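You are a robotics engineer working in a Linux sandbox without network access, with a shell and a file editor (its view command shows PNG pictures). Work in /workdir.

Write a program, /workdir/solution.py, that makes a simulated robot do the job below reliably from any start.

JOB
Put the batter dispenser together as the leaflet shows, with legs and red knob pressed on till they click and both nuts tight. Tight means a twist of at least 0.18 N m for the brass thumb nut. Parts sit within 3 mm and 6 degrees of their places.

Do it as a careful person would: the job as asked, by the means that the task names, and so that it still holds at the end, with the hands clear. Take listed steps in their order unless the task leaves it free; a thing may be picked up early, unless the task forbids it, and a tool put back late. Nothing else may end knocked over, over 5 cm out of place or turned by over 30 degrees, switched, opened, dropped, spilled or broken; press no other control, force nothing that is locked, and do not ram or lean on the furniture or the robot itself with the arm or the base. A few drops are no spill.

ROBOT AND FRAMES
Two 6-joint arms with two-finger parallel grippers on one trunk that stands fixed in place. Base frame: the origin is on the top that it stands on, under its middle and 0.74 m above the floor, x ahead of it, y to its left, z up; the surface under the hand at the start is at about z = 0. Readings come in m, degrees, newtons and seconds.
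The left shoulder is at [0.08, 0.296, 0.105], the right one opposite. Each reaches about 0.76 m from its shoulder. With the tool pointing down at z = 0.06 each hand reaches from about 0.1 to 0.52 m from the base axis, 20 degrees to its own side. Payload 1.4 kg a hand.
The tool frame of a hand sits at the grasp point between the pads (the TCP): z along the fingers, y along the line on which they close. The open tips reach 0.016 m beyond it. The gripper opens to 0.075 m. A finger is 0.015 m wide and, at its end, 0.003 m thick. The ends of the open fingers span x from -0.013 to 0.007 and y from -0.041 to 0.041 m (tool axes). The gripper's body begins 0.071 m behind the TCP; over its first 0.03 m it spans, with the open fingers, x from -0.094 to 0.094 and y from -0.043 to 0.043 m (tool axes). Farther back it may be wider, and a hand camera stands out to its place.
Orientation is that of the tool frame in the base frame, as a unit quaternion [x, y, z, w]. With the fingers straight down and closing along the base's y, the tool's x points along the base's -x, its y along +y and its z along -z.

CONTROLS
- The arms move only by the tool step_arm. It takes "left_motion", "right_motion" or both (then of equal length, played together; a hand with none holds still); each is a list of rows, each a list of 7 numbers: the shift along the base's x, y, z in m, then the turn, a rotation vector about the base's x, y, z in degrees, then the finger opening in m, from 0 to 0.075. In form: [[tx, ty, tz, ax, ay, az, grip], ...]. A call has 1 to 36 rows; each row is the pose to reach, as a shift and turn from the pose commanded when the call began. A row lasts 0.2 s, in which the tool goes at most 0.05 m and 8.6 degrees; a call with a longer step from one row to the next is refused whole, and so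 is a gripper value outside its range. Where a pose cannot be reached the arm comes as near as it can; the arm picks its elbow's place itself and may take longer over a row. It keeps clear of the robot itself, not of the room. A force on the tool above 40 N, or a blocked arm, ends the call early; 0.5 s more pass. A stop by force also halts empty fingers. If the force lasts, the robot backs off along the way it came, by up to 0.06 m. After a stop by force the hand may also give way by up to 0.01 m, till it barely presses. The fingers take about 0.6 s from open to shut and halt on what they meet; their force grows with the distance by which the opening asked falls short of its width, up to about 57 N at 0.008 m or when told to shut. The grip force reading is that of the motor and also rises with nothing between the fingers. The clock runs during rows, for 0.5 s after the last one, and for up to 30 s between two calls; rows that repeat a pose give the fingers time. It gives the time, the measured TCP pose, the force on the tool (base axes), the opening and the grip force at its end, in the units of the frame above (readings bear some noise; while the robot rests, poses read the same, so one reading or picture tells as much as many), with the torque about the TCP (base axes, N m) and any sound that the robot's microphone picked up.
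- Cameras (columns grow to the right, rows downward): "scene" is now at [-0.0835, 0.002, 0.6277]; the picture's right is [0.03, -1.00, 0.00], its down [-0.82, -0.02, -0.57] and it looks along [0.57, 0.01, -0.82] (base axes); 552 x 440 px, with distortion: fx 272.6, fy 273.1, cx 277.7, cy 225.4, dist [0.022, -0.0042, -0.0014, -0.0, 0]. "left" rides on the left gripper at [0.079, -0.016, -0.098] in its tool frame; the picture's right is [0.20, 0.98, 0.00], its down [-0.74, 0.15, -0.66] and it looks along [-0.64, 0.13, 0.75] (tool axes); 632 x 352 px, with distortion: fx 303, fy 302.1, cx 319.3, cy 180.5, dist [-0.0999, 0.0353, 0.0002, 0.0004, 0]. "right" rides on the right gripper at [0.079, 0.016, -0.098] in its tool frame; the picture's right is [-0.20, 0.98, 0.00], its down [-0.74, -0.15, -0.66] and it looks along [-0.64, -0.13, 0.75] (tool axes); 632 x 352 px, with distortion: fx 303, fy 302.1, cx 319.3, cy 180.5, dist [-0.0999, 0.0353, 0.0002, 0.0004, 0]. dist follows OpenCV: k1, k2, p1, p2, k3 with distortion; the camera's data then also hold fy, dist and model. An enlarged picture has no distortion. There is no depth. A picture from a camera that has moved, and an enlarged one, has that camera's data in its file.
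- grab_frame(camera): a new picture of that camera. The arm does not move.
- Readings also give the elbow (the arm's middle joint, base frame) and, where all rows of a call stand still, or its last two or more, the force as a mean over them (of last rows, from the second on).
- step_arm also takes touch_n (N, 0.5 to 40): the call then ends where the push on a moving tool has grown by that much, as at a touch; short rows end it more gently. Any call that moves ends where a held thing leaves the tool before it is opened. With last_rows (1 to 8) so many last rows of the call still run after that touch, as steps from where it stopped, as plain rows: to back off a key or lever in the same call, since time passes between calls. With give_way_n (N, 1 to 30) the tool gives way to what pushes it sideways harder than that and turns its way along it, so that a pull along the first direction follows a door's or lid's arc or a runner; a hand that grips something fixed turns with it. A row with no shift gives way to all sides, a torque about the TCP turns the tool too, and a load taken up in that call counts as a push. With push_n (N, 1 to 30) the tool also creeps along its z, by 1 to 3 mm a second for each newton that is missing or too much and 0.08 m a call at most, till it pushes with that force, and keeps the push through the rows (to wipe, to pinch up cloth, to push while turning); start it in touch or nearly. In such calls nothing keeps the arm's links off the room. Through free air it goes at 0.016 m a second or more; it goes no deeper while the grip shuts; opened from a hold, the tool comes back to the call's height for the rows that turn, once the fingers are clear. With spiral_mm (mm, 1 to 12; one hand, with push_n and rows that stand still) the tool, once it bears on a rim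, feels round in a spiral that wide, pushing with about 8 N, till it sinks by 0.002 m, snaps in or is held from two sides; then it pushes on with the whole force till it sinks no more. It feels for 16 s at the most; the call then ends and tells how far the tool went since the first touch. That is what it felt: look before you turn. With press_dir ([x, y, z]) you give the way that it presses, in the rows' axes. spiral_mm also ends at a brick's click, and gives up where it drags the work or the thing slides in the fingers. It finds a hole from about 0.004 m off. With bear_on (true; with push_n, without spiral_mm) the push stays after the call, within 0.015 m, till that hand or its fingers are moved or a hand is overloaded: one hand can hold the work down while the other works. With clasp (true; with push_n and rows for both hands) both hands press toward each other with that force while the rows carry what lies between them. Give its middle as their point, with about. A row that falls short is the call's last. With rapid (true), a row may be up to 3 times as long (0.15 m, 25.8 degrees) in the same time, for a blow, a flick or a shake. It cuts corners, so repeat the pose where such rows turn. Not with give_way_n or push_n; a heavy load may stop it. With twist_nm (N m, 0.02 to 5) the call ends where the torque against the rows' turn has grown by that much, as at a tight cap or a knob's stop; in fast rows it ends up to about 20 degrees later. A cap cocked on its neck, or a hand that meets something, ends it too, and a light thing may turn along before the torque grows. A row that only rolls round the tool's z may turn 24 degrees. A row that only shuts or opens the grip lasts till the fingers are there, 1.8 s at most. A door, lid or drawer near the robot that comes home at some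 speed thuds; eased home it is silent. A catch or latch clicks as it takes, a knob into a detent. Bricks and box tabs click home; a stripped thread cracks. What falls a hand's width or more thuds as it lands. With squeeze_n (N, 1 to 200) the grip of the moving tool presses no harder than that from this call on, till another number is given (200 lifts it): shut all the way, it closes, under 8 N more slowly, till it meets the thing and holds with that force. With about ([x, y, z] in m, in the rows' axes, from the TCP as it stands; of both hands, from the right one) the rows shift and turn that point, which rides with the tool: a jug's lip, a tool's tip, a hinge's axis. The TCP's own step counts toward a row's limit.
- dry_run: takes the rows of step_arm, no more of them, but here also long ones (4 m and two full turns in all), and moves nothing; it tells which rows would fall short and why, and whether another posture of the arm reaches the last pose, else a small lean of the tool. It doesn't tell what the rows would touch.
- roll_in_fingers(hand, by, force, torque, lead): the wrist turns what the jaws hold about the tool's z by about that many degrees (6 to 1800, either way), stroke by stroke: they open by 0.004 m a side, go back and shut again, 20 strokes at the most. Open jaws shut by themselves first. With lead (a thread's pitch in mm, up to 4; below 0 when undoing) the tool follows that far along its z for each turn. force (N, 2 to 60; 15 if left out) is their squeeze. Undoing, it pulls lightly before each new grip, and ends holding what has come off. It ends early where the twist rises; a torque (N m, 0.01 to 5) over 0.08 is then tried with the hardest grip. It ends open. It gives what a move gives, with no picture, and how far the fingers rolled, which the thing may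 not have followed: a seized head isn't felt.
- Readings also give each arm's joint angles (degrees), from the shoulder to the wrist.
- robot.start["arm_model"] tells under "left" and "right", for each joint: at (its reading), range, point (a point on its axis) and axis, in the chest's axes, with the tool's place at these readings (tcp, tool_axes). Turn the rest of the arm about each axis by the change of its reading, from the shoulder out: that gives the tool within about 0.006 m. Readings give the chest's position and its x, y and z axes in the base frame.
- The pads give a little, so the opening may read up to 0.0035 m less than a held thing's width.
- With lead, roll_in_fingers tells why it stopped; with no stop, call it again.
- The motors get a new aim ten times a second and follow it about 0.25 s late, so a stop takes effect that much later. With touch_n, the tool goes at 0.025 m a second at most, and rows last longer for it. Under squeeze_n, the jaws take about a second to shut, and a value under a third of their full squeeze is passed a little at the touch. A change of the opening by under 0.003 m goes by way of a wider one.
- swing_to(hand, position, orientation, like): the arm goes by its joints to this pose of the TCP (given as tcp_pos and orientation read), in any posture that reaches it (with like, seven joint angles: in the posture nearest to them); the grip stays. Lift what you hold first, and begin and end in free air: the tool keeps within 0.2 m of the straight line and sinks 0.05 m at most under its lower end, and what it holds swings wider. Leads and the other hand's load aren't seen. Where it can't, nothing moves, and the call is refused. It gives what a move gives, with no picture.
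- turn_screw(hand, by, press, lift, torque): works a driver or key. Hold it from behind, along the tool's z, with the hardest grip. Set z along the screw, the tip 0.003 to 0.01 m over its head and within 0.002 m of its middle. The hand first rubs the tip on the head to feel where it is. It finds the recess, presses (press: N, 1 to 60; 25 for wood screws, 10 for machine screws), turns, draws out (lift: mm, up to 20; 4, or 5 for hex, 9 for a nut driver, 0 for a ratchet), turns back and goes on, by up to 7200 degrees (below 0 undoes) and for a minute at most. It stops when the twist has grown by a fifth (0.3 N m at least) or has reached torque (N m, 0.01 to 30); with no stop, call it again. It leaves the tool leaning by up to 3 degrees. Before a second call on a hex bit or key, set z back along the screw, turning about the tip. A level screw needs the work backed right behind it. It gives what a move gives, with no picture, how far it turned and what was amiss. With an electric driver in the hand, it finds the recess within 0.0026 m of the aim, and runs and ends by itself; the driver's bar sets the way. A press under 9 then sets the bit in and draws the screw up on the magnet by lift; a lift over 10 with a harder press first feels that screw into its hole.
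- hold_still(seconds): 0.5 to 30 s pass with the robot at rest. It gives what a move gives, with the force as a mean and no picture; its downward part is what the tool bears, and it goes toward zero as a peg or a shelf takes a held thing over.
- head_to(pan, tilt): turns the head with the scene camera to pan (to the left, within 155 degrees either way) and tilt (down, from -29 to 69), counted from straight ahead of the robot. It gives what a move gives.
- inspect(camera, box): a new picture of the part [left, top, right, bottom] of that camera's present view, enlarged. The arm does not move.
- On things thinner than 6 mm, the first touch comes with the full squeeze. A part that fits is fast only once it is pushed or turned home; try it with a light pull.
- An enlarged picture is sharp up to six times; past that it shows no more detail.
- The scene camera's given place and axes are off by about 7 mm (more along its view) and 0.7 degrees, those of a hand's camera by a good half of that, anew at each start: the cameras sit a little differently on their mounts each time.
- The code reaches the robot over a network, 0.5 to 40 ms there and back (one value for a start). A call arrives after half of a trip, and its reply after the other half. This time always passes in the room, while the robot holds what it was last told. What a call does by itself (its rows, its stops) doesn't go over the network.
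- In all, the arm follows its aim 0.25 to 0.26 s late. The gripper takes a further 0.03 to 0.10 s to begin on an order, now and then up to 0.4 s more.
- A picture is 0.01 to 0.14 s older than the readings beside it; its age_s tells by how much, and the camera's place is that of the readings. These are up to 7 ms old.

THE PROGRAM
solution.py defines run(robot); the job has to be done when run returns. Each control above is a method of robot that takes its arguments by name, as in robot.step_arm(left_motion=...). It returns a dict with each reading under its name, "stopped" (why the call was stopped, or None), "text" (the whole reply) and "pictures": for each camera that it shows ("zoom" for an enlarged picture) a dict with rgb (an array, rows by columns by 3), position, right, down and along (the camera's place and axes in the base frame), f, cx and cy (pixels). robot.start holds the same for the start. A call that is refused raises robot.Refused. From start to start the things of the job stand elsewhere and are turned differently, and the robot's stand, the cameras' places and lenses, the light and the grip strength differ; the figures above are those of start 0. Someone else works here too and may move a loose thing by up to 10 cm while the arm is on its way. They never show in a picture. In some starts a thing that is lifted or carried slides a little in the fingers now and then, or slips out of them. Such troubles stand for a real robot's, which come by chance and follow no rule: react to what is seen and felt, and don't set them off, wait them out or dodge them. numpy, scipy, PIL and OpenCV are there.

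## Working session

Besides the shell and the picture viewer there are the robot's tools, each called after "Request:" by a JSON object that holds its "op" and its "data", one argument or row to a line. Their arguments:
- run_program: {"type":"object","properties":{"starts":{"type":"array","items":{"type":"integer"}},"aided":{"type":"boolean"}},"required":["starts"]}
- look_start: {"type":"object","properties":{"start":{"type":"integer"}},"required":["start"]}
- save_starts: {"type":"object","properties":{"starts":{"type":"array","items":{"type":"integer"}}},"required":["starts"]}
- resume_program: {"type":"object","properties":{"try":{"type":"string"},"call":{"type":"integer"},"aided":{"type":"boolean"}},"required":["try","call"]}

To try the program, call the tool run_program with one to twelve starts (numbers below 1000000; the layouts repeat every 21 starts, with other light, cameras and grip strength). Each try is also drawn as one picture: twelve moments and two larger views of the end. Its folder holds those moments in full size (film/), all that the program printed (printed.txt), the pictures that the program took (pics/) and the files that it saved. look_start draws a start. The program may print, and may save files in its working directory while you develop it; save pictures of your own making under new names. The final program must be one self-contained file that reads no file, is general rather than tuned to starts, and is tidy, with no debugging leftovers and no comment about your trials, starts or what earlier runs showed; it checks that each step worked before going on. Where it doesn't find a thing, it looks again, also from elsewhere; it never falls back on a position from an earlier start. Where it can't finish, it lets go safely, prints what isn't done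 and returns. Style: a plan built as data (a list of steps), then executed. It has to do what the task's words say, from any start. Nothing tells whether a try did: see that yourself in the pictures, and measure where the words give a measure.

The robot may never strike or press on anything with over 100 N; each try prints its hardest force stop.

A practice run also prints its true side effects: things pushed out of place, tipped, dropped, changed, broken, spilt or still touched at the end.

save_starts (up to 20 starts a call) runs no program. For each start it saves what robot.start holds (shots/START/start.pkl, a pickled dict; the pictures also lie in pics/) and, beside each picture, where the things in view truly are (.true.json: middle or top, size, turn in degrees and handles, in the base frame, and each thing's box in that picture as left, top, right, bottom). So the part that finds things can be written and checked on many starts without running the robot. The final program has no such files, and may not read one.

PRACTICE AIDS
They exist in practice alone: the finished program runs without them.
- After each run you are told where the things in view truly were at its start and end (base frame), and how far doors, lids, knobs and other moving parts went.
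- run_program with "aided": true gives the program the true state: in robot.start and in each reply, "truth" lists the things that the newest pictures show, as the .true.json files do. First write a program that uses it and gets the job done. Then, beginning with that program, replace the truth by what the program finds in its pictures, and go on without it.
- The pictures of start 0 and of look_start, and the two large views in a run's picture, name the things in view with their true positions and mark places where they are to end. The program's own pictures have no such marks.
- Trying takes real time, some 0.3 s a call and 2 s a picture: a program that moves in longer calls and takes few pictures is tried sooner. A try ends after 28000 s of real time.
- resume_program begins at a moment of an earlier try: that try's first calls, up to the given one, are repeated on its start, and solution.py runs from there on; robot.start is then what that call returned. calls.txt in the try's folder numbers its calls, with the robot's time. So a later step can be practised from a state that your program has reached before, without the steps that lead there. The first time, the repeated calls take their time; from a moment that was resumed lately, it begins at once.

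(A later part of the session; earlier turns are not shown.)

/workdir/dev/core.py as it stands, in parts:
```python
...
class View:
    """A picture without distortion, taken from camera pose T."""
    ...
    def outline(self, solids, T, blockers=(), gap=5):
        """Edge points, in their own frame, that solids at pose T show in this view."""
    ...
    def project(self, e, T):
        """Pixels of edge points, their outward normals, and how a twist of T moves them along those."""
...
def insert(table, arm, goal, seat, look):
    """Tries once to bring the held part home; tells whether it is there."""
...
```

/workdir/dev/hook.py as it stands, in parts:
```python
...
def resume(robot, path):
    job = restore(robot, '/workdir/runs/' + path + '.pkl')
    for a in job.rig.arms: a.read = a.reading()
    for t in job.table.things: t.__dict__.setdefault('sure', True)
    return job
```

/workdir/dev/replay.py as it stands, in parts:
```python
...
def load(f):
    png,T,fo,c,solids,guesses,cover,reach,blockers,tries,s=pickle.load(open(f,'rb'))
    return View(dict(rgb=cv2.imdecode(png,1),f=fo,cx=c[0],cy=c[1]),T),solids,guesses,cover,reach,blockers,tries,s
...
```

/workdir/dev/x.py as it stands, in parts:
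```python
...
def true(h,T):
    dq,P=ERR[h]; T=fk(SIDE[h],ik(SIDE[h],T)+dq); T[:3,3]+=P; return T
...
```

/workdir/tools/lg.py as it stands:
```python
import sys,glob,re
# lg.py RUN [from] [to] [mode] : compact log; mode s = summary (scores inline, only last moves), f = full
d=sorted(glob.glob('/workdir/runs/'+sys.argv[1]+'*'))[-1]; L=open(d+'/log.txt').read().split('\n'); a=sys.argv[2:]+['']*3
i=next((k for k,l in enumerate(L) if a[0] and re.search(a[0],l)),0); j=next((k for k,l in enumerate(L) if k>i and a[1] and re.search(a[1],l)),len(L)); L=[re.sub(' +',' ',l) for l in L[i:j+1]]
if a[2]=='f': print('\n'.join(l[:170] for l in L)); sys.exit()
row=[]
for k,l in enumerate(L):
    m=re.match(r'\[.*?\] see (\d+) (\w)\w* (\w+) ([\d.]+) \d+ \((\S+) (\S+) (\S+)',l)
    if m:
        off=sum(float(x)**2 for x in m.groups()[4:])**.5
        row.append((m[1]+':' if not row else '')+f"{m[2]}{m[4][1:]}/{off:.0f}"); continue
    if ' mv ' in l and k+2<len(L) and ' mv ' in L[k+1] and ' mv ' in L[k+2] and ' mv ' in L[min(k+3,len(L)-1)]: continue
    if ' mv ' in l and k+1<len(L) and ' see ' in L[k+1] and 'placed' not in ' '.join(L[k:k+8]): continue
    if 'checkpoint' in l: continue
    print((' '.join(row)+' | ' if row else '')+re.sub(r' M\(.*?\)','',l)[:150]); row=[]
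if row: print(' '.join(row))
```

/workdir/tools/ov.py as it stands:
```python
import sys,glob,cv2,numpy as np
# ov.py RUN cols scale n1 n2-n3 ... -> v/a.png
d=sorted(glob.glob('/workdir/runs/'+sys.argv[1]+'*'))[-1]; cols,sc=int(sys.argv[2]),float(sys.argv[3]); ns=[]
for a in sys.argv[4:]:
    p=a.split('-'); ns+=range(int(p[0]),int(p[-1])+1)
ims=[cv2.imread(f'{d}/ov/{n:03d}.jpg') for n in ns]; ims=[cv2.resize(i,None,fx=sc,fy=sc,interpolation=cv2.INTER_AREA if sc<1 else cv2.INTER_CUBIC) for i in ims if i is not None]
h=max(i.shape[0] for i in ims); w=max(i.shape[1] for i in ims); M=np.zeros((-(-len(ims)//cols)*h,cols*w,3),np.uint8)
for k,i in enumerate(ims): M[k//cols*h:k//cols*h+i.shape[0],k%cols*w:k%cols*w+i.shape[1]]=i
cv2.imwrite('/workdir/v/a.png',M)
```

Request:
{"op": "run_program", "data": {
  "starts": [0,1,2,3,4,5,6,7,8,9],
  "aided": true
}}

```text
start 0: the program ran to its end; ended at 1286 s after 718 calls; force stops 0; side effects: doser nut2 is still touched; picture: runs/029_start0/film.png
truly, at the start (base frame, m): dispenser base middle [0.255, -0.029, 0.012], turned -108.0 degrees; drip cup middle [0.282, 0.394, 0.018], turned 159.0 degrees; carrier ring middle [0.257, 0.241, 0.014], turned -72.0 degrees; batter funnel middle [0.52, -0.265, 0.07], turned -127.0 degrees; valve plunger middle [0.435, 0.16, 0.078], turned -81.0 degrees; guide bar middle [0.354, -0.339, 0.005], turned -79.0 degrees; dispenser leg middle [0.412, 0.302, 0.075], turned -81.0 degrees; dispenser leg middle [0.419, 0.255, 0.075], turned -81.0 degrees; dispenser leg middle [0.427, 0.207, 0.075], turned -81.0 degrees; brass thumb nut middle [0.086, -0.142, 0.007], turned 37.0 degrees; brass thumb nut middle [0.274, -0.259, 0.007], turned 61.0 degrees; red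 plunger knob middle [0.426, -0.09, 0.013], turned 143.0 degrees; drying block middle [0.423, 0.231, 0.011], turned -81.0 degrees; funnel rest middle [0.547, -0.229, 0.038], turned -117.0 degrees; dispenser leaflet middle [0.614, 0.341, 0.133], turned -93.0 degrees
truly, at the end (base frame, m): dispenser base middle [0.255, -0.029, 0.012], turned -108.0 degrees; drip cup middle [0.245, -0.027, 0.028], turned 81.0 degrees; carrier ring middle [0.253, -0.03, 0.144], turned -107.0 degrees; batter funnel middle [0.231, -0.069, 0.137], turned -107.0 degrees; valve plunger middle [0.243, -0.026, 0.146], turned -95.0 degrees; guide bar middle [0.243, -0.026, 0.187], turned 164.0 degrees; dispenser leg middle [0.312, -0.047, 0.077], turned -59.0 degrees; dispenser leg middle [0.198, -0.077, 0.077], turned -148.0 degrees; dispenser leg middle [0.236, 0.044, 0.077], turned -117.0 degrees; brass thumb nut middle [0.086, -0.142, 0.007], turned 37.0 degrees; brass thumb nut middle [0.298, -0.042, 0.225], turned 42.0 degrees; red plunger knob middle [0.426, -0.09, 0.013], turned 143.0 degrees; drying block middle [0.422, 0.231, 0.011], turned -81.0 degrees; funnel rest middle [0.541, -0.23, 0.038], turned -118.0 degrees
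lay the ring on the legs: the ring is not where it was
set nut 1 on its stud: the nut doesn't go home
set nut 1 on its stud: the nut doesn't go home
set nut 1 on its stud: the nut doesn't go home
set nut 1 on its stud: the nut doesn't go home
FAILED 10

start 1: the program ran to its end; ended at 583 s after 358 calls; force stops 0; side effects: none; picture: runs/029_start1/film.png
truly, at the start (base frame, m): dispenser base middle [0.432, 0.051, 0.012], turned -91.0 degrees; drip cup middle [0.332, 0.498, 0.018], turned 8.0 degrees; carrier ring middle [0.262, 0.302, 0.014], turned -78.0 degrees; batter funnel middle [0.497, -0.238, 0.07], turned -118.0 degrees; valve plunger middle [0.43, 0.247, 0.078], turned -103.0 degrees; guide bar middle [0.189, 0.08, 0.005], turned 112.0 degrees; dispenser leg middle [0.463, 0.387, 0.075], turned -103.0 degrees; dispenser leg middle [0.452, 0.34, 0.075], turned -103.0 degrees; dispenser leg middle [0.441, 0.293, 0.075], turned -103.0 degrees; brass thumb nut middle [0.233, -0.055, 0.007], turned 86.0 degrees; brass thumb nut middle [0.278, -0.036, 0.007], turned 91.0 degrees; funnel rest middle [0.518, -0.199, 0.038], turned -108.0 degrees; drying block middle [0.447, 0.317, 0.011], turned -103.0 degrees; dispenser leaflet middle [0.616, 0.366, 0.133], turned -91.0 degrees
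truly, at the end (base frame, m): dispenser base middle [0.432, 0.051, 0.012], turned -91.0 degrees; drip cup middle [0.422, 0.05, 0.028], turned -64.0 degrees; carrier ring middle [0.431, 0.05, 0.144], turned -91.0 degrees; batter funnel middle [0.421, 0.007, 0.137], turned -91.0 degrees; valve plunger middle [0.423, 0.051, 0.146], turned -102.0 degrees; guide bar middle [0.189, 0.08, 0.005], turned 112.0 degrees; dispenser leg middle [0.391, -0.011, 0.077], turned -141.0 degrees; dispenser leg middle [0.394, 0.115, 0.077], turned -102.0 degrees; brass thumb nut middle [0.233, -0.055, 0.007], turned 86.0 degrees; brass thumb nut middle [0.278, -0.036, 0.007], turned 91.0 degrees; red plunger knob middle [0.161, -0.356, 0.013], turned 16.0 degrees; drying block middle [0.446, 0.317, 0.011], turned -104.0 degrees
lay the bar over plunger and studs: the left arm was stopped on its way: left hand out of reach, approached as far as the arm can
lay the bar over plunger and studs: the left arm was stopped on its way: left hand out of reach, approached as far as the arm can
lay the bar over plunger and studs: the left arm was stopped on its way: left hand out of reach, approached as far as the arm can
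lay the bar over plunger and studs: the left arm was stopped on its way: left hand out of reach, approached as far as the arm can
FAILED 9

start 2: the program ran to its end; ended at 1688 s after 918 calls; force stops 0; side effects: doser nut1 is still touched; picture: runs/029_start2/film.png
truly, at the start (base frame, m): dispenser base middle [0.349, 0.239, 0.012], turned 86.0 degrees; drip cup middle [0.174, 0.226, 0.018], turned -167.0 degrees; carrier ring middle [0.148, 0.488, 0.014], turned 59.0 degrees; batter funnel middle [0.37, -0.055, 0.07], turned -100.0 degrees; valve plunger middle [0.352, 0.446, 0.078], turned -114.0 degrees; guide bar middle [0.146, 0.04, 0.005], turned 26.0 degrees; dispenser leg middle [0.411, 0.578, 0.075], turned -114.0 degrees; dispenser leg middle [0.391, 0.534, 0.075], turned -114.0 degrees; dispenser leg middle [0.371, 0.49, 0.075], turned -114.0 degrees; brass thumb nut middle [0.274, -0.21, 0.007], turned 55.0 degrees; brass thumb nut middle [0.219, -0.094, 0.007], turned 177.0 degrees; red plunger knob middle [0.287, 0.104, 0.013], turned 122.0 degrees; drying block middle [0.381, 0.512, 0.011], turned -114.0 degrees; funnel rest middle [0.377, -0.012, 0.038], turned -90.0 degrees; dispenser leaflet middle [0.57, 0.552, 0.133], turned -88.0 degrees
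truly, at the end (base frame, m): dispenser base middle [0.349, 0.239, 0.012], turned 86.0 degrees; drip cup middle [0.359, 0.238, 0.028], turned -101.0 degrees; carrier ring middle [0.35, 0.239, 0.144], turned 86.0 degrees; batter funnel middle [0.362, 0.281, 0.137], turned 87.0 degrees; valve plunger middle [0.359, 0.236, 0.146], turned -129.0 degrees; guide bar middle [0.359, 0.236, 0.187], turned 177.0 degrees; dispenser leg middle [0.384, 0.172, 0.077], turned -34.0 degrees; dispenser leg middle [0.289, 0.243, 0.077], turned -153.0 degrees; brass thumb nut middle [0.301, 0.239, 0.221], turned 132.0 degrees; brass thumb nut middle [0.42, 0.233, 0.199], turned -99.0 degrees; red plunger knob middle [0.287, 0.104, 0.013], turned 122.0 degrees; funnel rest middle [0.367, -0.01, 0.038], turned -94.0 degrees; drying block middle [0.381, 0.512, 0.011], turned -114.0 degrees; dispenser leaflet middle [0.57, 0.552, 0.133], turned -88.0 degrees
set nut 2 on its stud: the nut doesn't go home
set nut 2 on its stud: the nut doesn't go home
set nut 2 on its stud: the nut doesn't go home
set nut 2 on its stud: the nut doesn't go home
FAILED 12

start 3: the program ran to its end; ended at 203 s after 139 calls; force stops 0; side effects: none; picture: runs/029_start3/film.png
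truly, at the start (base frame, m): dispenser base middle [0.417, -0.23, 0.012], turned -166.0 degrees; drip cup middle [0.35, 0.188, 0.018], turned 168.0 degrees; carrier ring middle [0.195, -0.032, 0.014], turned -104.0 degrees; batter funnel middle [0.434, -0.483, 0.07], turned -113.0 degrees; valve plunger middle [0.436, -0.029, 0.078], turned -95.0 degrees; guide bar middle [0.181, -0.27, 0.005], turned 44.0 degrees; dispenser leg middle [0.449, 0.115, 0.075], turned -95.0 degrees; dispenser leg middle [0.445, 0.067, 0.075], turned -95.0 degrees; dispenser leg middle [0.441, 0.019, 0.075], turned -95.0 degrees; brass thumb nut middle [0.155, -0.498, 0.007], turned -57.0 degrees; red plunger knob middle [0.282, -0.652, 0.013], turned -77.0 degrees; funnel rest middle [0.452, -0.442, 0.038], turned -103.0 degrees; drying block middle [0.443, 0.043, 0.011], turned -95.0 degrees; dispenser leaflet middle [0.631, 0.136, 0.133], turned -90.0 degrees
truly, at the end (base frame, m): dispenser base middle [0.417, -0.23, 0.012], turned -166.0 degrees; drip cup middle [0.35, 0.188, 0.018], turned 168.0 degrees; carrier ring middle [0.195, -0.032, 0.014], turned -104.0 degrees; batter funnel middle [0.434, -0.483, 0.07], turned -113.0 degrees; valve plunger middle [0.436, -0.029, 0.078], turned -95.0 degrees; guide bar middle [0.181, -0.27, 0.005], turned 44.0 degrees; dispenser leg middle [0.449, 0.115, 0.075], turned -95.0 degrees; dispenser leg middle [0.445, 0.067, 0.075], turned -95.0 degrees; dispenser leg middle [0.441, 0.019, 0.075], turned -95.0 degrees; brass thumb nut middle [0.155, -0.498, 0.007], turned -57.0 degrees; red plunger knob middle [0.282, -0.652, 0.013], turned -77.0 degrees
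find the base and calibrate the arms: the base is not where it was
find the base and calibrate the arms: the base is not where it was
find the base and calibrate the arms: the base is not where it was
find the base and calibrate the arms: the base is not where it was
FAILED 0

start 4: the program ran to its end; ended at 529 s after 344 calls; force stops 0; side effects: doser funnel is still touched; picture: runs/029_start4/film.png
truly, at the start (base frame, m): dispenser base middle [0.261, 0.156, 0.012], turned 83.0 degrees; drip cup middle [0.395, 0.565, 0.018], turned -6.0 degrees; carrier ring middle [0.259, 0.409, 0.014], turned 125.0 degrees; batter funnel middle [0.511, -0.198, 0.07], turned -95.0 degrees; valve plunger middle [0.449, 0.19, 0.078], turned -93.0 degrees; guide bar middle [0.486, 0.084, 0.005], turned -1.0 degrees; dispenser leg middle [0.457, 0.334, 0.075], turned -93.0 degrees; dispenser leg middle [0.454, 0.286, 0.075], turned -93.0 degrees; dispenser leg middle [0.452, 0.238, 0.075], turned -93.0 degrees; brass thumb nut middle [0.342, -0.361, 0.007], turned 160.0 degrees; brass thumb nut middle [0.363, -0.208, 0.007], turned -167.0 degrees; red plunger knob middle [0.287, -0.206, 0.013], turned -169.0 degrees; funnel rest middle [0.515, -0.154, 0.038], turned -85.0 degrees; drying block middle [0.453, 0.262, 0.011], turned -93.0 degrees; dispenser leaflet middle [0.626, 0.458, 0.133], turned -89.0 degrees
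truly, at the end (base frame, m): dispenser base middle [0.261, 0.156, 0.012], turned 83.0 degrees; drip cup middle [0.271, 0.155, 0.028], turned -84.0 degrees; carrier ring middle [0.262, 0.157, 0.144], turned 82.0 degrees; batter funnel middle [0.322, -0.47, 0.453], turned -105.0 degrees; valve plunger middle [0.449, 0.19, 0.078], turned -93.0 degrees; guide bar middle [0.486, 0.084, 0.005], turned -1.0 degrees; dispenser leg middle [0.292, 0.087, 0.077], turned -59.0 degrees; dispenser leg middle [0.308, 0.213, 0.077], turned -38.0 degrees; dispenser leg middle [0.201, 0.163, 0.077], turned -67.0 degrees; brass thumb nut middle [0.342, -0.361, 0.007], turned 160.0 degrees; brass thumb nut middle [0.363, -0.208, 0.007], turned -167.0 degrees; red plunger knob middle [0.287, -0.206, 0.013], turned -169.0 degrees
hang the funnel in the ring: the funnel doesn't go home
hang the funnel in the ring: the funnel can't be set in as it is held
hang the funnel in the ring: the funnel can't be set in as it is held
hang the funnel in the ring: the funnel can't be set in as it is held
FAILED 7

start 5: the program crashed; ended at 1375 s after 785 calls; force stops 0; side effects: none; picture: runs/029_start5/film.png
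truly, at the start (base frame, m): dispenser base middle [0.176, 0.089, 0.012], turned 176.0 degrees; drip cup middle [0.301, 0.467, 0.018], turned -141.0 degrees; carrier ring middle [0.228, 0.306, 0.014], turned -48.0 degrees; batter funnel middle [0.545, -0.136, 0.07], turned -98.0 degrees; valve plunger middle [0.442, 0.287, 0.078], turned -96.0 degrees; guide bar middle [0.407, 0.125, 0.005], turned 68.0 degrees; dispenser leg middle [0.457, 0.43, 0.075], turned -96.0 degrees; dispenser leg middle [0.452, 0.382, 0.075], turned -96.0 degrees; dispenser leg middle [0.447, 0.335, 0.075], turned -96.0 degrees; brass thumb nut middle [0.43, -0.233, 0.007], turned -79.0 degrees; brass thumb nut middle [0.266, -0.085, 0.007], turned -109.0 degrees; red plunger knob middle [0.127, -0.147, 0.013], turned -137.0 degrees; funnel rest middle [0.552, -0.092, 0.038], turned -88.0 degrees; drying block middle [0.45, 0.359, 0.011], turned -96.0 degrees; dispenser leaflet middle [0.625, 0.415, 0.133], turned -90.0 degrees
truly, at the end (base frame, m): dispenser base middle [0.176, 0.09, 0.012], turned 176.0 degrees; drip cup middle [0.177, 0.1, 0.028], turned 135.0 degrees; carrier ring middle [0.176, 0.09, 0.144], turned 176.0 degrees; batter funnel middle [0.134, 0.102, 0.137], turned 176.0 degrees; valve plunger middle [0.179, 0.099, 0.146], turned -126.0 degrees; guide bar middle [0.179, 0.098, 0.187], turned 86.0 degrees; dispenser leg middle [0.172, 0.03, 0.077], turned -95.0 degrees; dispenser leg middle [0.243, 0.124, 0.077], turned -143.0 degrees; dispenser leg middle [0.116, 0.134, 0.077], turned -86.0 degrees; brass thumb nut middle [0.183, 0.16, 0.199], turned -25.0 degrees; brass thumb nut middle [0.174, 0.038, 0.199], turned -167.0 degrees; red plunger knob middle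 [0.054, -0.146, 0.013], turned -135.0 degrees
stand the plunger in the funnel: the plunger is not where it was
press on the knob: the knob is not where it was
Traceback (most recent call last):
  File "solution.py", line 101, in run
    play(Job(robot))
    ~~~~^^^^^^^^^^^^
  File "solution.py", line 90, in play
    if not carry_out(job, step): print('FAILED', i); checkpoint(job, 'fail'); return
           ~~~~~~~~~^^^^^^^^^^^
  File "/workdir/dev/core.py", line 1889, in carry_out
    step.action(job, *step.arguments)
    ~~~~~~~~~~~^^^^^^^^^^^^^^^^^^^^^^
  File "/workdir/dev/core.py", line 1834, in fit
    self.fetch(thing, hold)
    ~~~~~~~~~~^^^^^^^^^^^^^
  File "solution.py", line 61, in g
    r = f(*a, **k)
  File "/workdir/dev/core.py", line 1728, in fetch
    close_in(table, arm, thing, grasp)
    ~~~~~~~~^^^^^^^^^^^^^^^^^^^^^^^^^^
  File "/workdir/dev/core.py", line 1483, in close_in
    arm.settle(thing.T @ grasp, 1.2 * MM)
    ~~~~~~~~~~^^^^^^^^^^^^^^^^^^^^^^^^^^^
  File "/workdir/dev/core.py", line 794, in settle
    self.send([shifted(self.aim, 0.9 * off)] * 3)
    ~~~~~~~~~^^^^^^^^^^^^^^^^^^^^^^^^^^^^^^^^^^^^
  File "solution.py", line 61, in g
    r = f(*a, **k)
  File "/workdir/dev/core.py", line 756, in send
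    reply = self.rig.call("step_arm", **{self.name + "_motion": rows}, **options)
  File "solution.py", line 21, in call
    DEV['rig'] = self; r = _call(self, control, **a); DEV['calls'] += 1
                           ~~~~~^^^^^^^^^^^^^^^^^^^^
  File "/workdir/dev/core.py", line 813, in call
    reply = getattr(self.robot, control)(**arguments)
Refused: row 1 steps farther than a row can; nothing moved

start 6: the program ran to its end; ended at 1371 s after 759 calls; force stops 0; side effects: doser nut1 is still touched; picture: runs/029_start6/film.png
truly, at the start (base frame, m): dispenser base middle [0.4, 0.085, 0.012], turned -97.0 degrees; drip cup middle [0.334, 0.517, 0.018], turned -77.0 degrees; carrier ring middle [0.219, 0.34, 0.014], turned -84.0 degrees; batter funnel middle [0.476, -0.147, 0.07], turned -96.0 degrees; valve plunger middle [0.383, 0.233, 0.078], turned -112.0 degrees; guide bar middle [0.089, -0.152, 0.005], turned -51.0 degrees; dispenser leg middle [0.438, 0.366, 0.075], turned -112.0 degrees; dispenser leg middle [0.419, 0.322, 0.075], turned -112.0 degrees; dispenser leg middle [0.401, 0.277, 0.075], turned -112.0 degrees; brass thumb nut middle [0.178, 0.062, 0.007], turned -26.0 degrees; brass thumb nut middle [0.161, -0.04, 0.007], turned -160.0 degrees; red plunger knob middle [0.286, -0.254, 0.013], turned -52.0 degrees; drying block middle [0.41, 0.3, 0.011], turned -112.0 degrees; funnel rest middle [0.481, -0.102, 0.038], turned -86.0 degrees; dispenser leaflet middle [0.6, 0.457, 0.133], turned -87.0 degrees
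truly, at the end (base frame, m): dispenser base middle [0.4, 0.085, 0.012], turned -97.0 degrees; drip cup middle [0.391, 0.085, 0.028], turned -154.0 degrees; carrier ring middle [0.4, 0.084, 0.144], turned -97.0 degrees; batter funnel middle [0.398, 0.042, 0.15], turned -94.0 degrees; valve plunger middle [0.394, 0.086, 0.161], turned -87.0 degrees; guide bar middle [0.367, 0.084, 0.191], turned -9.0 degrees; dispenser leg middle [0.46, 0.078, 0.077], turned -127.0 degrees; dispenser leg middle [0.353, 0.026, 0.077], turned -157.0 degrees; dispenser leg middle [0.368, 0.152, 0.077], turned -37.0 degrees; brass thumb nut middle [0.449, 0.081, 0.229], turned -46.0 degrees; brass thumb nut middle [0.315, 0.092, 0.159], turned -90.0 degrees; red plunger knob middle [0.286, -0.254, 0.013], turned -52.0 degrees; funnel rest middle [0.469, -0.107, 0.038], turned -86.0 degrees; drying block middle [0.41, 0.3, 0.011], turned -112.0 degrees; dispenser leaflet middle [0.6, 0.457, 0.133], turned -87.0 degrees
set nut 2 on its stud: the nut doesn't go home
set nut 2 on its stud: the nut doesn't go home
set nut 2 on its stud: the funnel is not where it was
set nut 2 on its stud: the funnel is not where it was
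FAILED 12

start 7: the program ran to its end; ended at 2089 s after 1269 calls; force stops 0; side effects: none; picture: runs/029_start7/film.png
truly, at the start (base frame, m): dispenser base middle [0.523, 0.082, 0.012], turned -90.0 degrees; carrier ring middle [0.207, 0.369, 0.014], turned 93.0 degrees; batter funnel middle [0.398, -0.23, 0.07], turned -91.0 degrees; valve plunger middle [0.373, 0.21, 0.078], turned -92.0 degrees; guide bar middle [0.227, 0.21, 0.005], turned -169.0 degrees; dispenser leg middle [0.379, 0.354, 0.075], turned -92.0 degrees; dispenser leg middle [0.377, 0.306, 0.075], turned -92.0 degrees; dispenser leg middle [0.375, 0.258, 0.075], turned -92.0 degrees; brass thumb nut middle [0.309, -0.059, 0.007], turned -95.0 degrees; brass thumb nut middle [0.138, 0.105, 0.007], turned -144.0 degrees; red plunger knob middle [0.32, 0.122, 0.013], turned 137.0 degrees; drying block middle [0.376, 0.282, 0.011], turned -92.0 degrees; funnel rest middle [0.399, -0.185, 0.038], turned -81.0 degrees; dispenser leaflet middle [0.548, 0.45, 0.133], turned -85.0 degrees
truly, at the end (base frame, m): dispenser base middle [0.523, 0.082, 0.012], turned -90.0 degrees; drip cup middle [0.514, 0.083, 0.028], turned -30.0 degrees; carrier ring middle [0.523, 0.081, 0.144], turned -90.0 degrees; batter funnel middle [0.514, 0.037, 0.137], turned -91.0 degrees; valve plunger middle [0.515, 0.081, 0.146], turned -169.0 degrees; guide bar middle [0.515, 0.081, 0.187], turned 179.0 degrees; dispenser leg middle [0.583, 0.082, 0.077], turned -70.0 degrees; dispenser leg middle [0.484, 0.019, 0.077], turned -131.0 degrees; dispenser leg middle [0.484, 0.146, 0.077], turned -10.0 degrees; brass thumb nut middle [0.454, 0.083, 0.199], turned -65.0 degrees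; brass thumb nut middle [0.576, 0.081, 0.199], turned -77.0 degrees; red plunger knob middle [0.515, 0.081, 0.223], turned 97.0 degrees
find the base and calibrate the arms: the left hand's camera doesn't find its fingers and the base
set nut 1 on its stud: the nut doesn't go home
DONE

start 8: the program ran to its end; ended at 457 s after 308 calls; force stops 1, the hardest at 40 N; side effects: none; picture: runs/029_start8/film.png
truly, at the start (base frame, m): dispenser base middle [0.331, 0.138, 0.012], turned -100.0 degrees; drip cup middle [0.377, 0.538, 0.018], turned 27.0 degrees; carrier ring middle [0.161, 0.465, 0.014], turned 64.0 degrees; batter funnel middle [0.43, -0.143, 0.07], turned -89.0 degrees; valve plunger middle [0.401, 0.295, 0.078], turned -88.0 degrees; guide bar middle [0.121, -0.086, 0.005], turned 60.0 degrees; dispenser leg middle [0.395, 0.439, 0.075], turned -88.0 degrees; dispenser leg middle [0.397, 0.391, 0.075], turned -88.0 degrees; dispenser leg middle [0.399, 0.343, 0.075], turned -88.0 degrees; brass thumb nut middle [0.322, -0.196, 0.007], turned 115.0 degrees; brass thumb nut middle [0.252, -0.077, 0.007], turned 50.0 degrees; red plunger knob middle [0.107, 0.143, 0.013], turned -6.0 degrees; funnel rest middle [0.429, -0.099, 0.038], turned -79.0 degrees; drying block middle [0.398, 0.367, 0.011], turned -88.0 degrees; dispenser leaflet middle [0.552, 0.44, 0.133], turned -92.0 degrees
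truly, at the end (base frame, m): dispenser base middle [0.331, 0.138, 0.012], turned -100.0 degrees; drip cup middle [0.321, 0.139, 0.028], turned -55.0 degrees; carrier ring middle [0.132, 0.475, 0.014], turned 13.0 degrees; batter funnel middle [0.43, -0.143, 0.07], turned -89.0 degrees; valve plunger middle [0.4, 0.295, 0.078], turned -88.0 degrees; guide bar middle [0.121, -0.086, 0.005], turned 60.0 degrees; dispenser leg middle [0.39, 0.128, 0.077], turned -130.0 degrees; dispenser leg middle [0.281, 0.082, 0.077], turned -55.0 degrees; dispenser leg middle [0.302, 0.207, 0.077], turned -31.0 degrees; brass thumb nut middle [0.322, -0.196, 0.007], turned 115.0 degrees; brass thumb nut middle [0.252, -0.077, 0.007], turned 50.0 degrees; red plunger knob middle [0.107, 0.143, 0.013], turned -6.0 degrees; drying block middle [0.398, 0.367, 0.011], turned -88.0 degrees
lay the ring on the legs: the ring is not where it was
lay the ring on the legs: the ring is not where it was
lay the ring on the legs: the ring is not where it was
lay the ring on the legs: the ring is not where it was
FAILED 6

start 9: the program ran to its end; ended at 634 s after 402 calls; force stops 0; side effects: doser funnel is still touched; picture: runs/029_start9/film.png
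truly, at the start (base frame, m): dispenser base middle [0.196, -0.023, 0.012], turned 95.0 degrees; drip cup middle [0.233, 0.399, 0.018], turned 50.0 degrees; carrier ring middle [0.223, 0.232, 0.014], turned 68.0 degrees; batter funnel middle [0.549, -0.277, 0.07], turned -127.0 degrees; valve plunger middle [0.473, 0.153, 0.078], turned -82.0 degrees; guide bar middle [0.33, -0.254, 0.005], turned -74.0 degrees; dispenser leg middle [0.453, 0.296, 0.075], turned -82.0 degrees; dispenser leg middle [0.459, 0.248, 0.075], turned -82.0 degrees; dispenser leg middle [0.466, 0.2, 0.075], turned -82.0 degrees; brass thumb nut middle [0.346, -0.079, 0.007], turned -3.0 degrees; red plunger knob middle [0.326, 0.028, 0.013], turned 38.0 degrees; drying block middle [0.463, 0.224, 0.011], turned -82.0 degrees; funnel rest middle [0.576, -0.242, 0.038], turned -117.0 degrees; dispenser leaflet middle [0.623, 0.29, 0.133], turned -88.0 degrees
truly, at the end (base frame, m): dispenser base middle [0.107, -0.048, 0.012], turned 107.0 degrees; drip cup middle [0.117, -0.047, 0.028], turned -84.0 degrees; carrier ring middle [0.108, -0.047, 0.144], turned 107.0 degrees; batter funnel middle [0.306, -0.468, 0.433], turned -111.0 degrees; valve plunger middle [0.472, 0.153, 0.078], turned -82.0 degrees; guide bar middle [0.33, -0.254, 0.005], turned -74.0 degrees; dispenser leg middle [0.163, -0.098, 0.077], turned 177.0 degrees; dispenser leg middle [0.05, -0.065, 0.077], turned 157.0 degrees; dispenser leg middle [0.127, 0.024, 0.077], turned 177.0 degrees; brass thumb nut middle [0.346, -0.079, 0.007], turned -3.0 degrees; brass thumb nut middle [0.23, -0.404, 0.007], turned 14.0 degrees; red plunger knob middle [0.326, 0.028, 0.013], turned 38.0 degrees
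find the base and calibrate the arms: the base is not where it was
hang the funnel in the ring: the funnel doesn't go home
hang the funnel in the ring: the funnel can't be set in as it is held
hang the funnel in the ring: the funnel can't be set in as it is held
hang the funnel in the ring: the funnel can't be set in as it is held
FAILED 7
```

```bash
cd /workdir
python3 tools/lg.py 029_start0 "STEP 10" "SETBACK" | cut -c1-260
```

```text
[422 688s] STEP 10 set nut 1 on its stud
[423 688s] HOLD nut 1.10 right 34 [70, 150] (271 -269 0)
249:r.60/6 r.60/2 r.56/1 r.55/1 | [441 725s] picked F(0.1 0.0 -2.6) a-r(1.2 -1.3 3.4) w24.3 off (0.7 0.0 -0.0 -0.0 0.1 0.0)
253:l.48/1 r.47/2 s.52/3 l.49/3 r.38/2 s.77/1 | [446 734s] measured True (-3.1 -1.7 24.9 0.5 0.4 0.1) slid (0.3 -0.9 -1.5 -0.1 0.2 0.1) local (-1.6 0.0 0.3 0.5 -0.2 -0.1)
[447 741s] mv 3 (0.4 -0.0 17.8 0.0 0.3 -0.1) F(1.2 1.2 1.8) a-r(1.3 -0.4 0.1) w24.3
259:l.48/1 r.47/1 s.52/3 l.49/2 r.40/2 s.40/0 | [451 742s] measured True (-0.8 -1.1 11.7 -0.4 0.8 -0.5) slid (-0.0 -0.3 0.2 -0.2 0.4 0.1) local (-1.7 -0.8 0.2 0.4 -0.1 -0.7)
[455 755s] mv 16 (1.9 -0.3 5.5 0.4 -1.3 0.2) F(0.1 -1.7 0.0) a-r(-0.5 -0.1 -4.1) w24.3
[456 759s] mv 16 (2.2 1.1 1.7 0.2 -0.5 0.1) F(1.3 0.9 0.1) a-r(-1.0 -1.5 -0.3) w24.3
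[457 760s] mv 3 (2.2 1.2 1.7 0.2 -0.5 0.1) F(0.1 -2.3 -1.2) a-r(-0.5 -0.5 -0.3) w24.3
[457 760s] entered True -4.0
[458 761s] mv 3 (2.3 1.1 1.6 0.7 -0.8 0.1) F(2.8 1.5 4.6) a-r(-0.5 -0.3 -3.8) w24.3
[459 762s] mv 4 (2.5 1.7 1.1 1.1 -1.4 0.0) F(1.3 -0.4 4.8) a-r(-0.5 -0.9 -9.3) w24.3
265:l.49/2 r.49/2 s.49/4 l.48/2 r.29/1 s.67/1 | [463 764s] measured True (0.9 -1.1 2.7 0.6 -0.9 -1.7) slid (-0.7 -0.1 -2.0 0.0 0.9 -0.0) local (-1.6 -2.7 -0.6 0.5 -0.2 -2.0)
[464 770s] mv 3 (2.0 -0.8 2.8 0.5 -1.0 -1.6) F(0.1 -2.0 -2.5) a-r(-1.0 -0.4 -0.1) w24.3
271:l.50/3 r.55/4 s.53/3 l.54/1 r.25/1 s.59/1 | [468 772s] measured True (2.0 2.4 18.5 0.7 -2.0 -1.6) slid (0.3 0.3 -0.4 -0.0 -1.2 0.0) local (0.7 -0.1 -1.5 0.6 -0.7 -2.0)
[469 778s] mv 4 (-0.9 1.3 19.3 0.7 -0.2 -0.2) F(-0.8 -0.7 -2.5) a-r(1.8 -2.0 0.7) w24.3
277:l.49/2 r.54/1 s.54/3 l.50/1 r.23/1 s.70/1 | [473 779s] measured True (-2.3 0.6 18.3 0.1 -0.1 0.1) slid (-0.3 0.3 -1.1 -0.0 0.3 0.0) local (-0.3 1.0 -1.5 0.6 -0.8 -2.1)
[478 794s] mv 16 (1.0 -0.1 3.5 0.7 -0.6 -0.2) F(0.5 2.0 1.3) a-r(-1.0 -0.8 -1.8) w24.3
[479 798s] mv 16 (1.0 0.1 3.1 0.7 -0.7 -0.2) F(0.8 -1.2 -0.4) a-r(-1.0 -1.0 -1.4) w24.3
[480 801s] mv 16 (1.4 0.1 3.1 0.7 -0.8 -0.1) F(0.8 -0.2 1.3) a-r(-1.4 -1.0 -1.4) w24.3
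[480 801s] entered False -2.6
[481 802s] mv 3 (1.4 0.4 3.2 0.7 -0.8 0.0) F(1.2 -0.7 -0.3) a-r(0.1 -0.3 -0.1) w24.3
283:l.48/2 r.53/1 s.54/2 l.52/0 r.22/1 s.77/1 | [485 804s] measured True (0.9 1.9 20.3 0.8 -1.3 0.3) slid (-0.6 0.2 -0.2 -0.0 -0.5 -0.0) local (-0.1 2.0 -1.8 0.5 -1.0 -1.7)
[486 810s] mv 3 (-0.3 1.1 19.3 0.2 -0.4 0.4) F(0.3 -0.7 0.5) a-r(1.3 -1.4 -0.2) w24.3
289:l.51/0 r.48/1 s.54/2 l.61/0 r.18/0 s.67/0 | [490 812s] measured True (-2.5 0.0 13.1 -0.5 0.8 0.3) slid (0.2 0.1 -0.2 -0.0 0.3 0.0) local (-1.0 2.6 -1.6 0.5 -0.8 -1.4)
[495 828s] mv 16 (1.7 1.0 3.4 1.0 -0.9 0.1) F(0.3 -0.9 0.3) a-r(0.5 -2.1 -2.9) w24.3
[496 832s] mv 16 (2.3 1.1 3.1 0.9 -1.0 0.0) F(0.1 0.7 1.3) a-r(-0.1 -2.3 -2.6) w24.3
[497 833s] mv 3 (3.0 0.6 3.2 0.9 -1.0 -0.1) F(0.0 -0.1 -0.4) a-r(0.8 -1.8 -2.7) w24.3
[497 833s] entered False -2.5
[498 834s] mv 3 (2.5 1.5 3.5 0.9 -1.0 0.1) F(-1.5 -1.1 -3.7) a-r(0.5 -0.9 -0.3) w24.3
295:l.50/4 r.49/1 s.54/2 l.54/1 r.24/1 s.72/0 | [502 836s] measured True (0.9 2.9 18.0 0.7 -1.9 1.5) slid (-0.4 0.1 0.6 -0.0 -0.9 0.0) local (-2.1 3.2 -1.2 0.0 -1.3 0.0)
[503 842s] mv 4 (-0.4 0.3 20.9 0.4 -0.5 0.5) F(-0.4 -1.2 -2.3) a-r(2.0 -1.4 0.2) w24.3
301:l.51/0 r.47/1 s.53/3 l.59/1 r.20/1 s.66/0 | [507 844s] measured True (-1.9 0.6 14.1 -0.9 1.1 0.1) slid (0.3 0.1 -0.7 -0.0 0.9 0.0) local (-2.8 4.0 -1.4 -0.1 -1.3 0.4)
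[511 857s] mv 16 (0.9 0.7 3.7 0.5 -0.8 0.2) F(-0.8 -0.8 0.1) a-r(0.6 -2.0 -2.6) w24.3
[512 861s] mv 16 (1.3 0.3 4.0 0.5 -0.7 0.1) F(-1.1 -0.1 2.6) a-r(0.1 -1.6 -2.9) w24.3
[513 865s] mv 16 (1.0 0.4 4.0 0.5 -0.8 0.2) F(0.6 2.1 1.9) a-r(0.5 -1.7 -2.9) w24.3
[513 865s] entered False -1.7
[514 866s] mv 3 (0.6 1.0 3.9 0.4 -0.9 0.3) F(0.6 0.1 0.5) a-r(0.4 -0.6 0.1) w24.3
[515 867s] mv 4 (1.9 2.3 20.3 0.3 -0.8 0.2) F(-0.2 0.8 -1.1) a-r(-0.8 -1.9 1.5) w24.3
[515 867s] SETBACK the nut doesn't go home
```

```bash
cd /workdir && python3 tools/ov.py 029_start0 3 0.8 259-270 && ls runs/029_start0 | head -30
```

```text
calls.txt
fail.pkl
film
film.png
log.txt
ov
pics
printed.txt
s0.pkl
s1.pkl
s2.pkl
s3.pkl
s4.pkl
s5.pkl
s6.pkl
s7.pkl
s8.pkl
s9.pkl
solution.py
```

View /workdir/v/a.png

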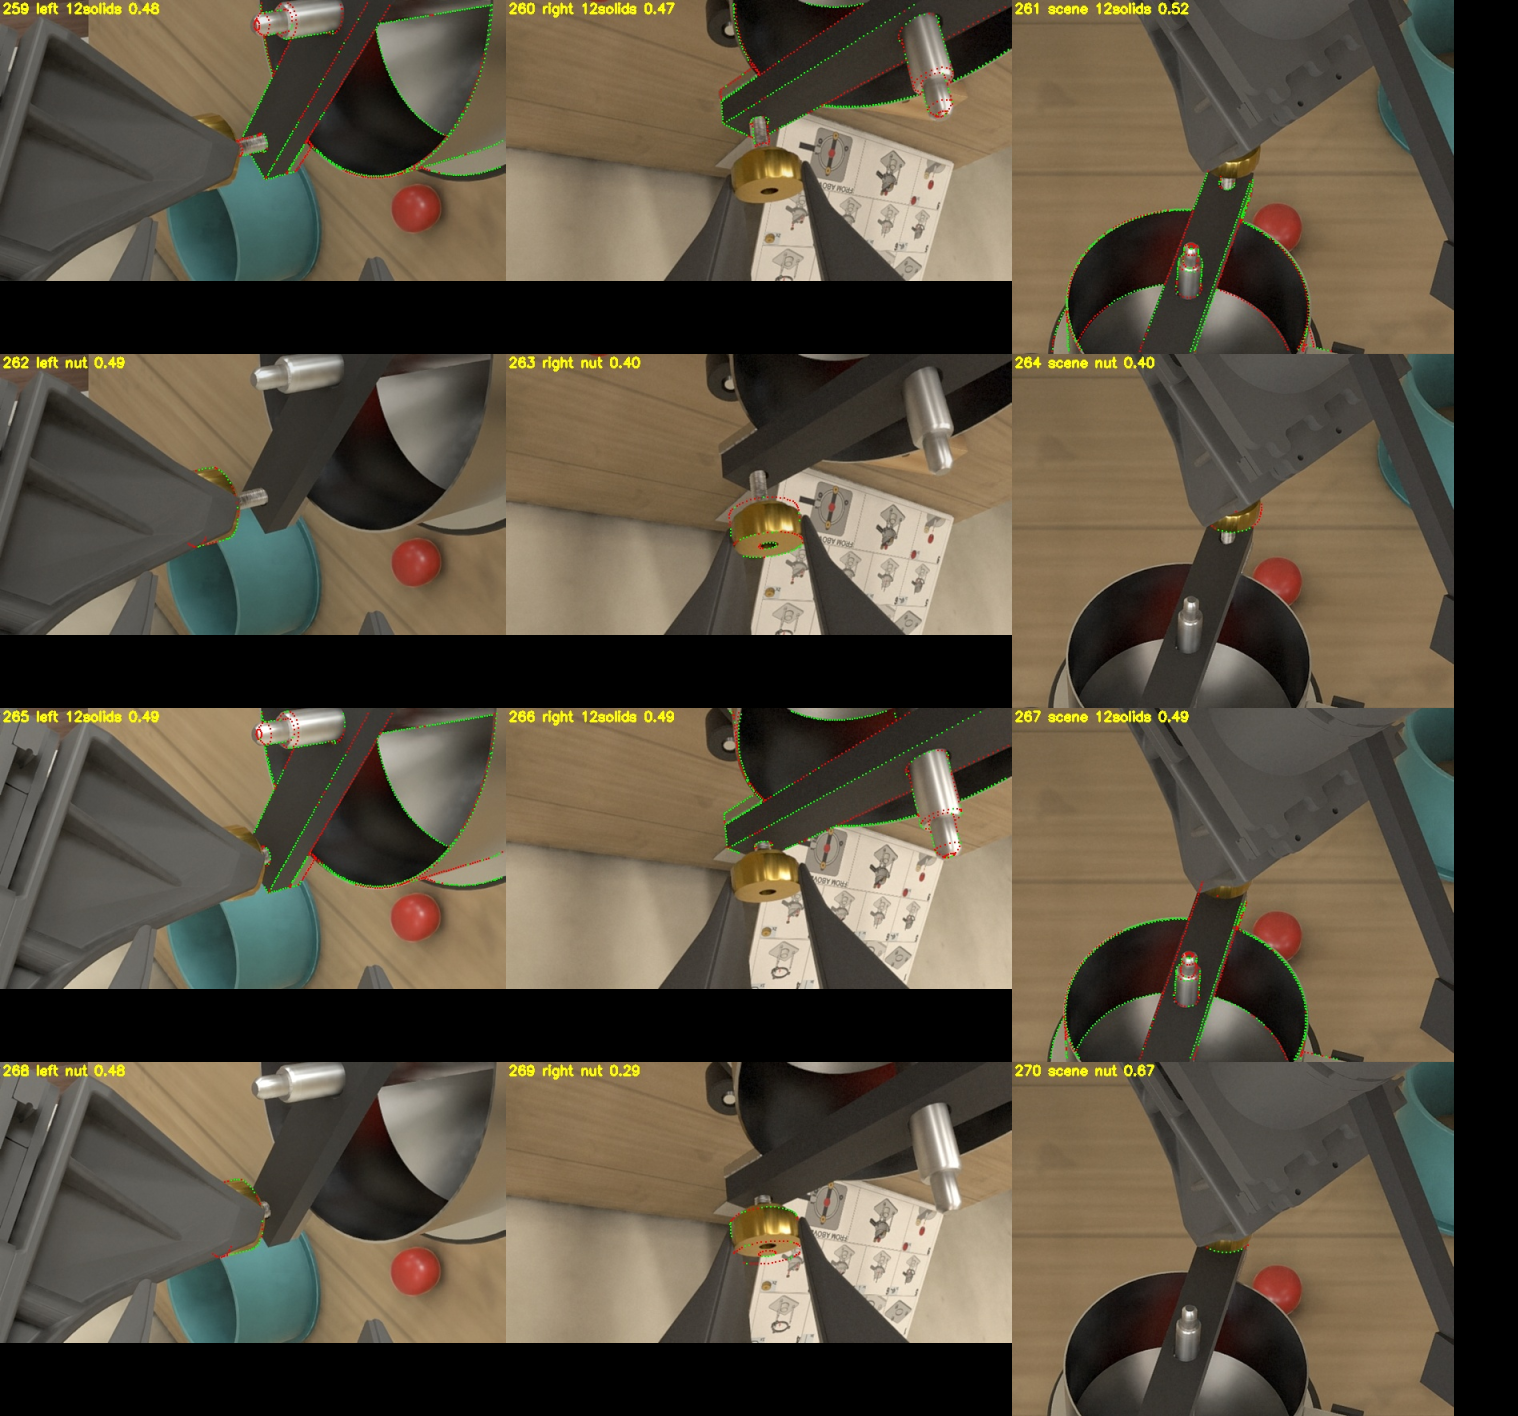

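```bash
cd /workdir && python3 - <<'E'
import glob,json,collections
S=collections.defaultdict(collections.Counter)
for f in sorted(glob.glob('shots/*/pics/*scene*.true.json'))+sorted(glob.glob('shots/*/*scene*.true.json')):
    d=json.load(open(f))
    L=d if isinstance(d,list) else d.get('things',d)
    for t in L:
        S[t['name']][tuple(t.get('size',()))]+=1
for k,v in S.items(): print(k,dict(v))
print(L[0])
E
cat > tools/raw.py <<'E'
import sys,glob,cv2,pickle,numpy as np
sys.path.insert(0,'/workdir/dev'); import core
from core import *
# raw.py cols half scale RUN:n ... : raw crops round the fitted thing, with thin outline on a copy
cols,half,sc=int(sys.argv[1]),int(sys.argv[2]),float(sys.argv[3]); ims=[]
for a in sys.argv[4:]:
    r,n=a.split(':'); d=sorted(glob.glob('/workdir/runs/'+r+'*'))[-1]
    png,T,f,c,solids,guesses,cover,reach,bl,tries,s=pickle.load(open(f'{d}/ov/{int(n):03d}.pkl','rb'))
    rgb=cv2.imdecode(png,1); v=View(dict(rgb=rgb,f=f,cx=c[0],cy=c[1]),T)
    e=v.outline(solids,s.T,bl); uv=v.project(e,s.T)[0]; m=uv.mean(0).round().astype(int)
    im=cv2.copyMakeBorder((255*(rgb[...,::-1]/255)**.75).astype(np.uint8),half,half,half,half,0)[m[1]:m[1]+2*half,m[0]:m[0]+2*half]
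    im=cv2.resize(im,None,fx=sc,fy=sc,interpolation=cv2.INTER_CUBIC)
    for p in uv:
        x,y=((p-m+half+.5)*sc).astype(int); im[max(y,0):y+2,max(x,0):x+2]=(255,0,255)
    cv2.putText(im,a,(3,14),0,.5,(0,255,255),1); ims.append(im)
h,w=ims[0].shape[:2]; M=np.zeros((-(-len(ims)//cols)*h,cols*w,3),np.uint8)
for k,i in enumerate(ims): M[k//cols*h:k//cols*h+h,k%cols*w:k%cols*w+w]=i
cv2.imwrite('/workdir/v/a.png',M)
E
python3 tools/raw.py 4 90 2 029_start0:249 029_start0:250 029_start0:251 029_start0:252 029_start0:257 029_start0:263 029_start0:269 029_start0:287
```

```text
dispenser base {(0.172, 0.164, 0.024): 19}
drip cup {(0.054, 0.054, 0.036): 17}
carrier ring {(0.15, 0.143, 0.028): 19}
batter funnel {(0.207, 0.142, 0.134): 19}
valve plunger {(0.02, 0.02, 0.148): 19}
guide bar {(0.142, 0.02, 0.01): 19}
dispenser leg {(0.012, 0.012, 0.13): 57}
brass thumb nut {(0.026, 0.026, 0.013): 33}
red plunger knob {(0.03, 0.03, 0.025): 18}
drying block {(0.2, 0.056, 0.022): 19}
funnel rest {(0.128, 0.128, 0.075): 19}
dispenser leaflet {(0.42, 0.193, 0.265): 19}
{'name': 'dispenser base', 'centre': [0.196, -0.023, 0.012], 'size': [0.172, 0.164, 0.024], 'yaw': 95.0, 'tilt': 0, 'foot_top_z': [0.0, 0.024], 'box': [268, 264, 328, 319]}
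```

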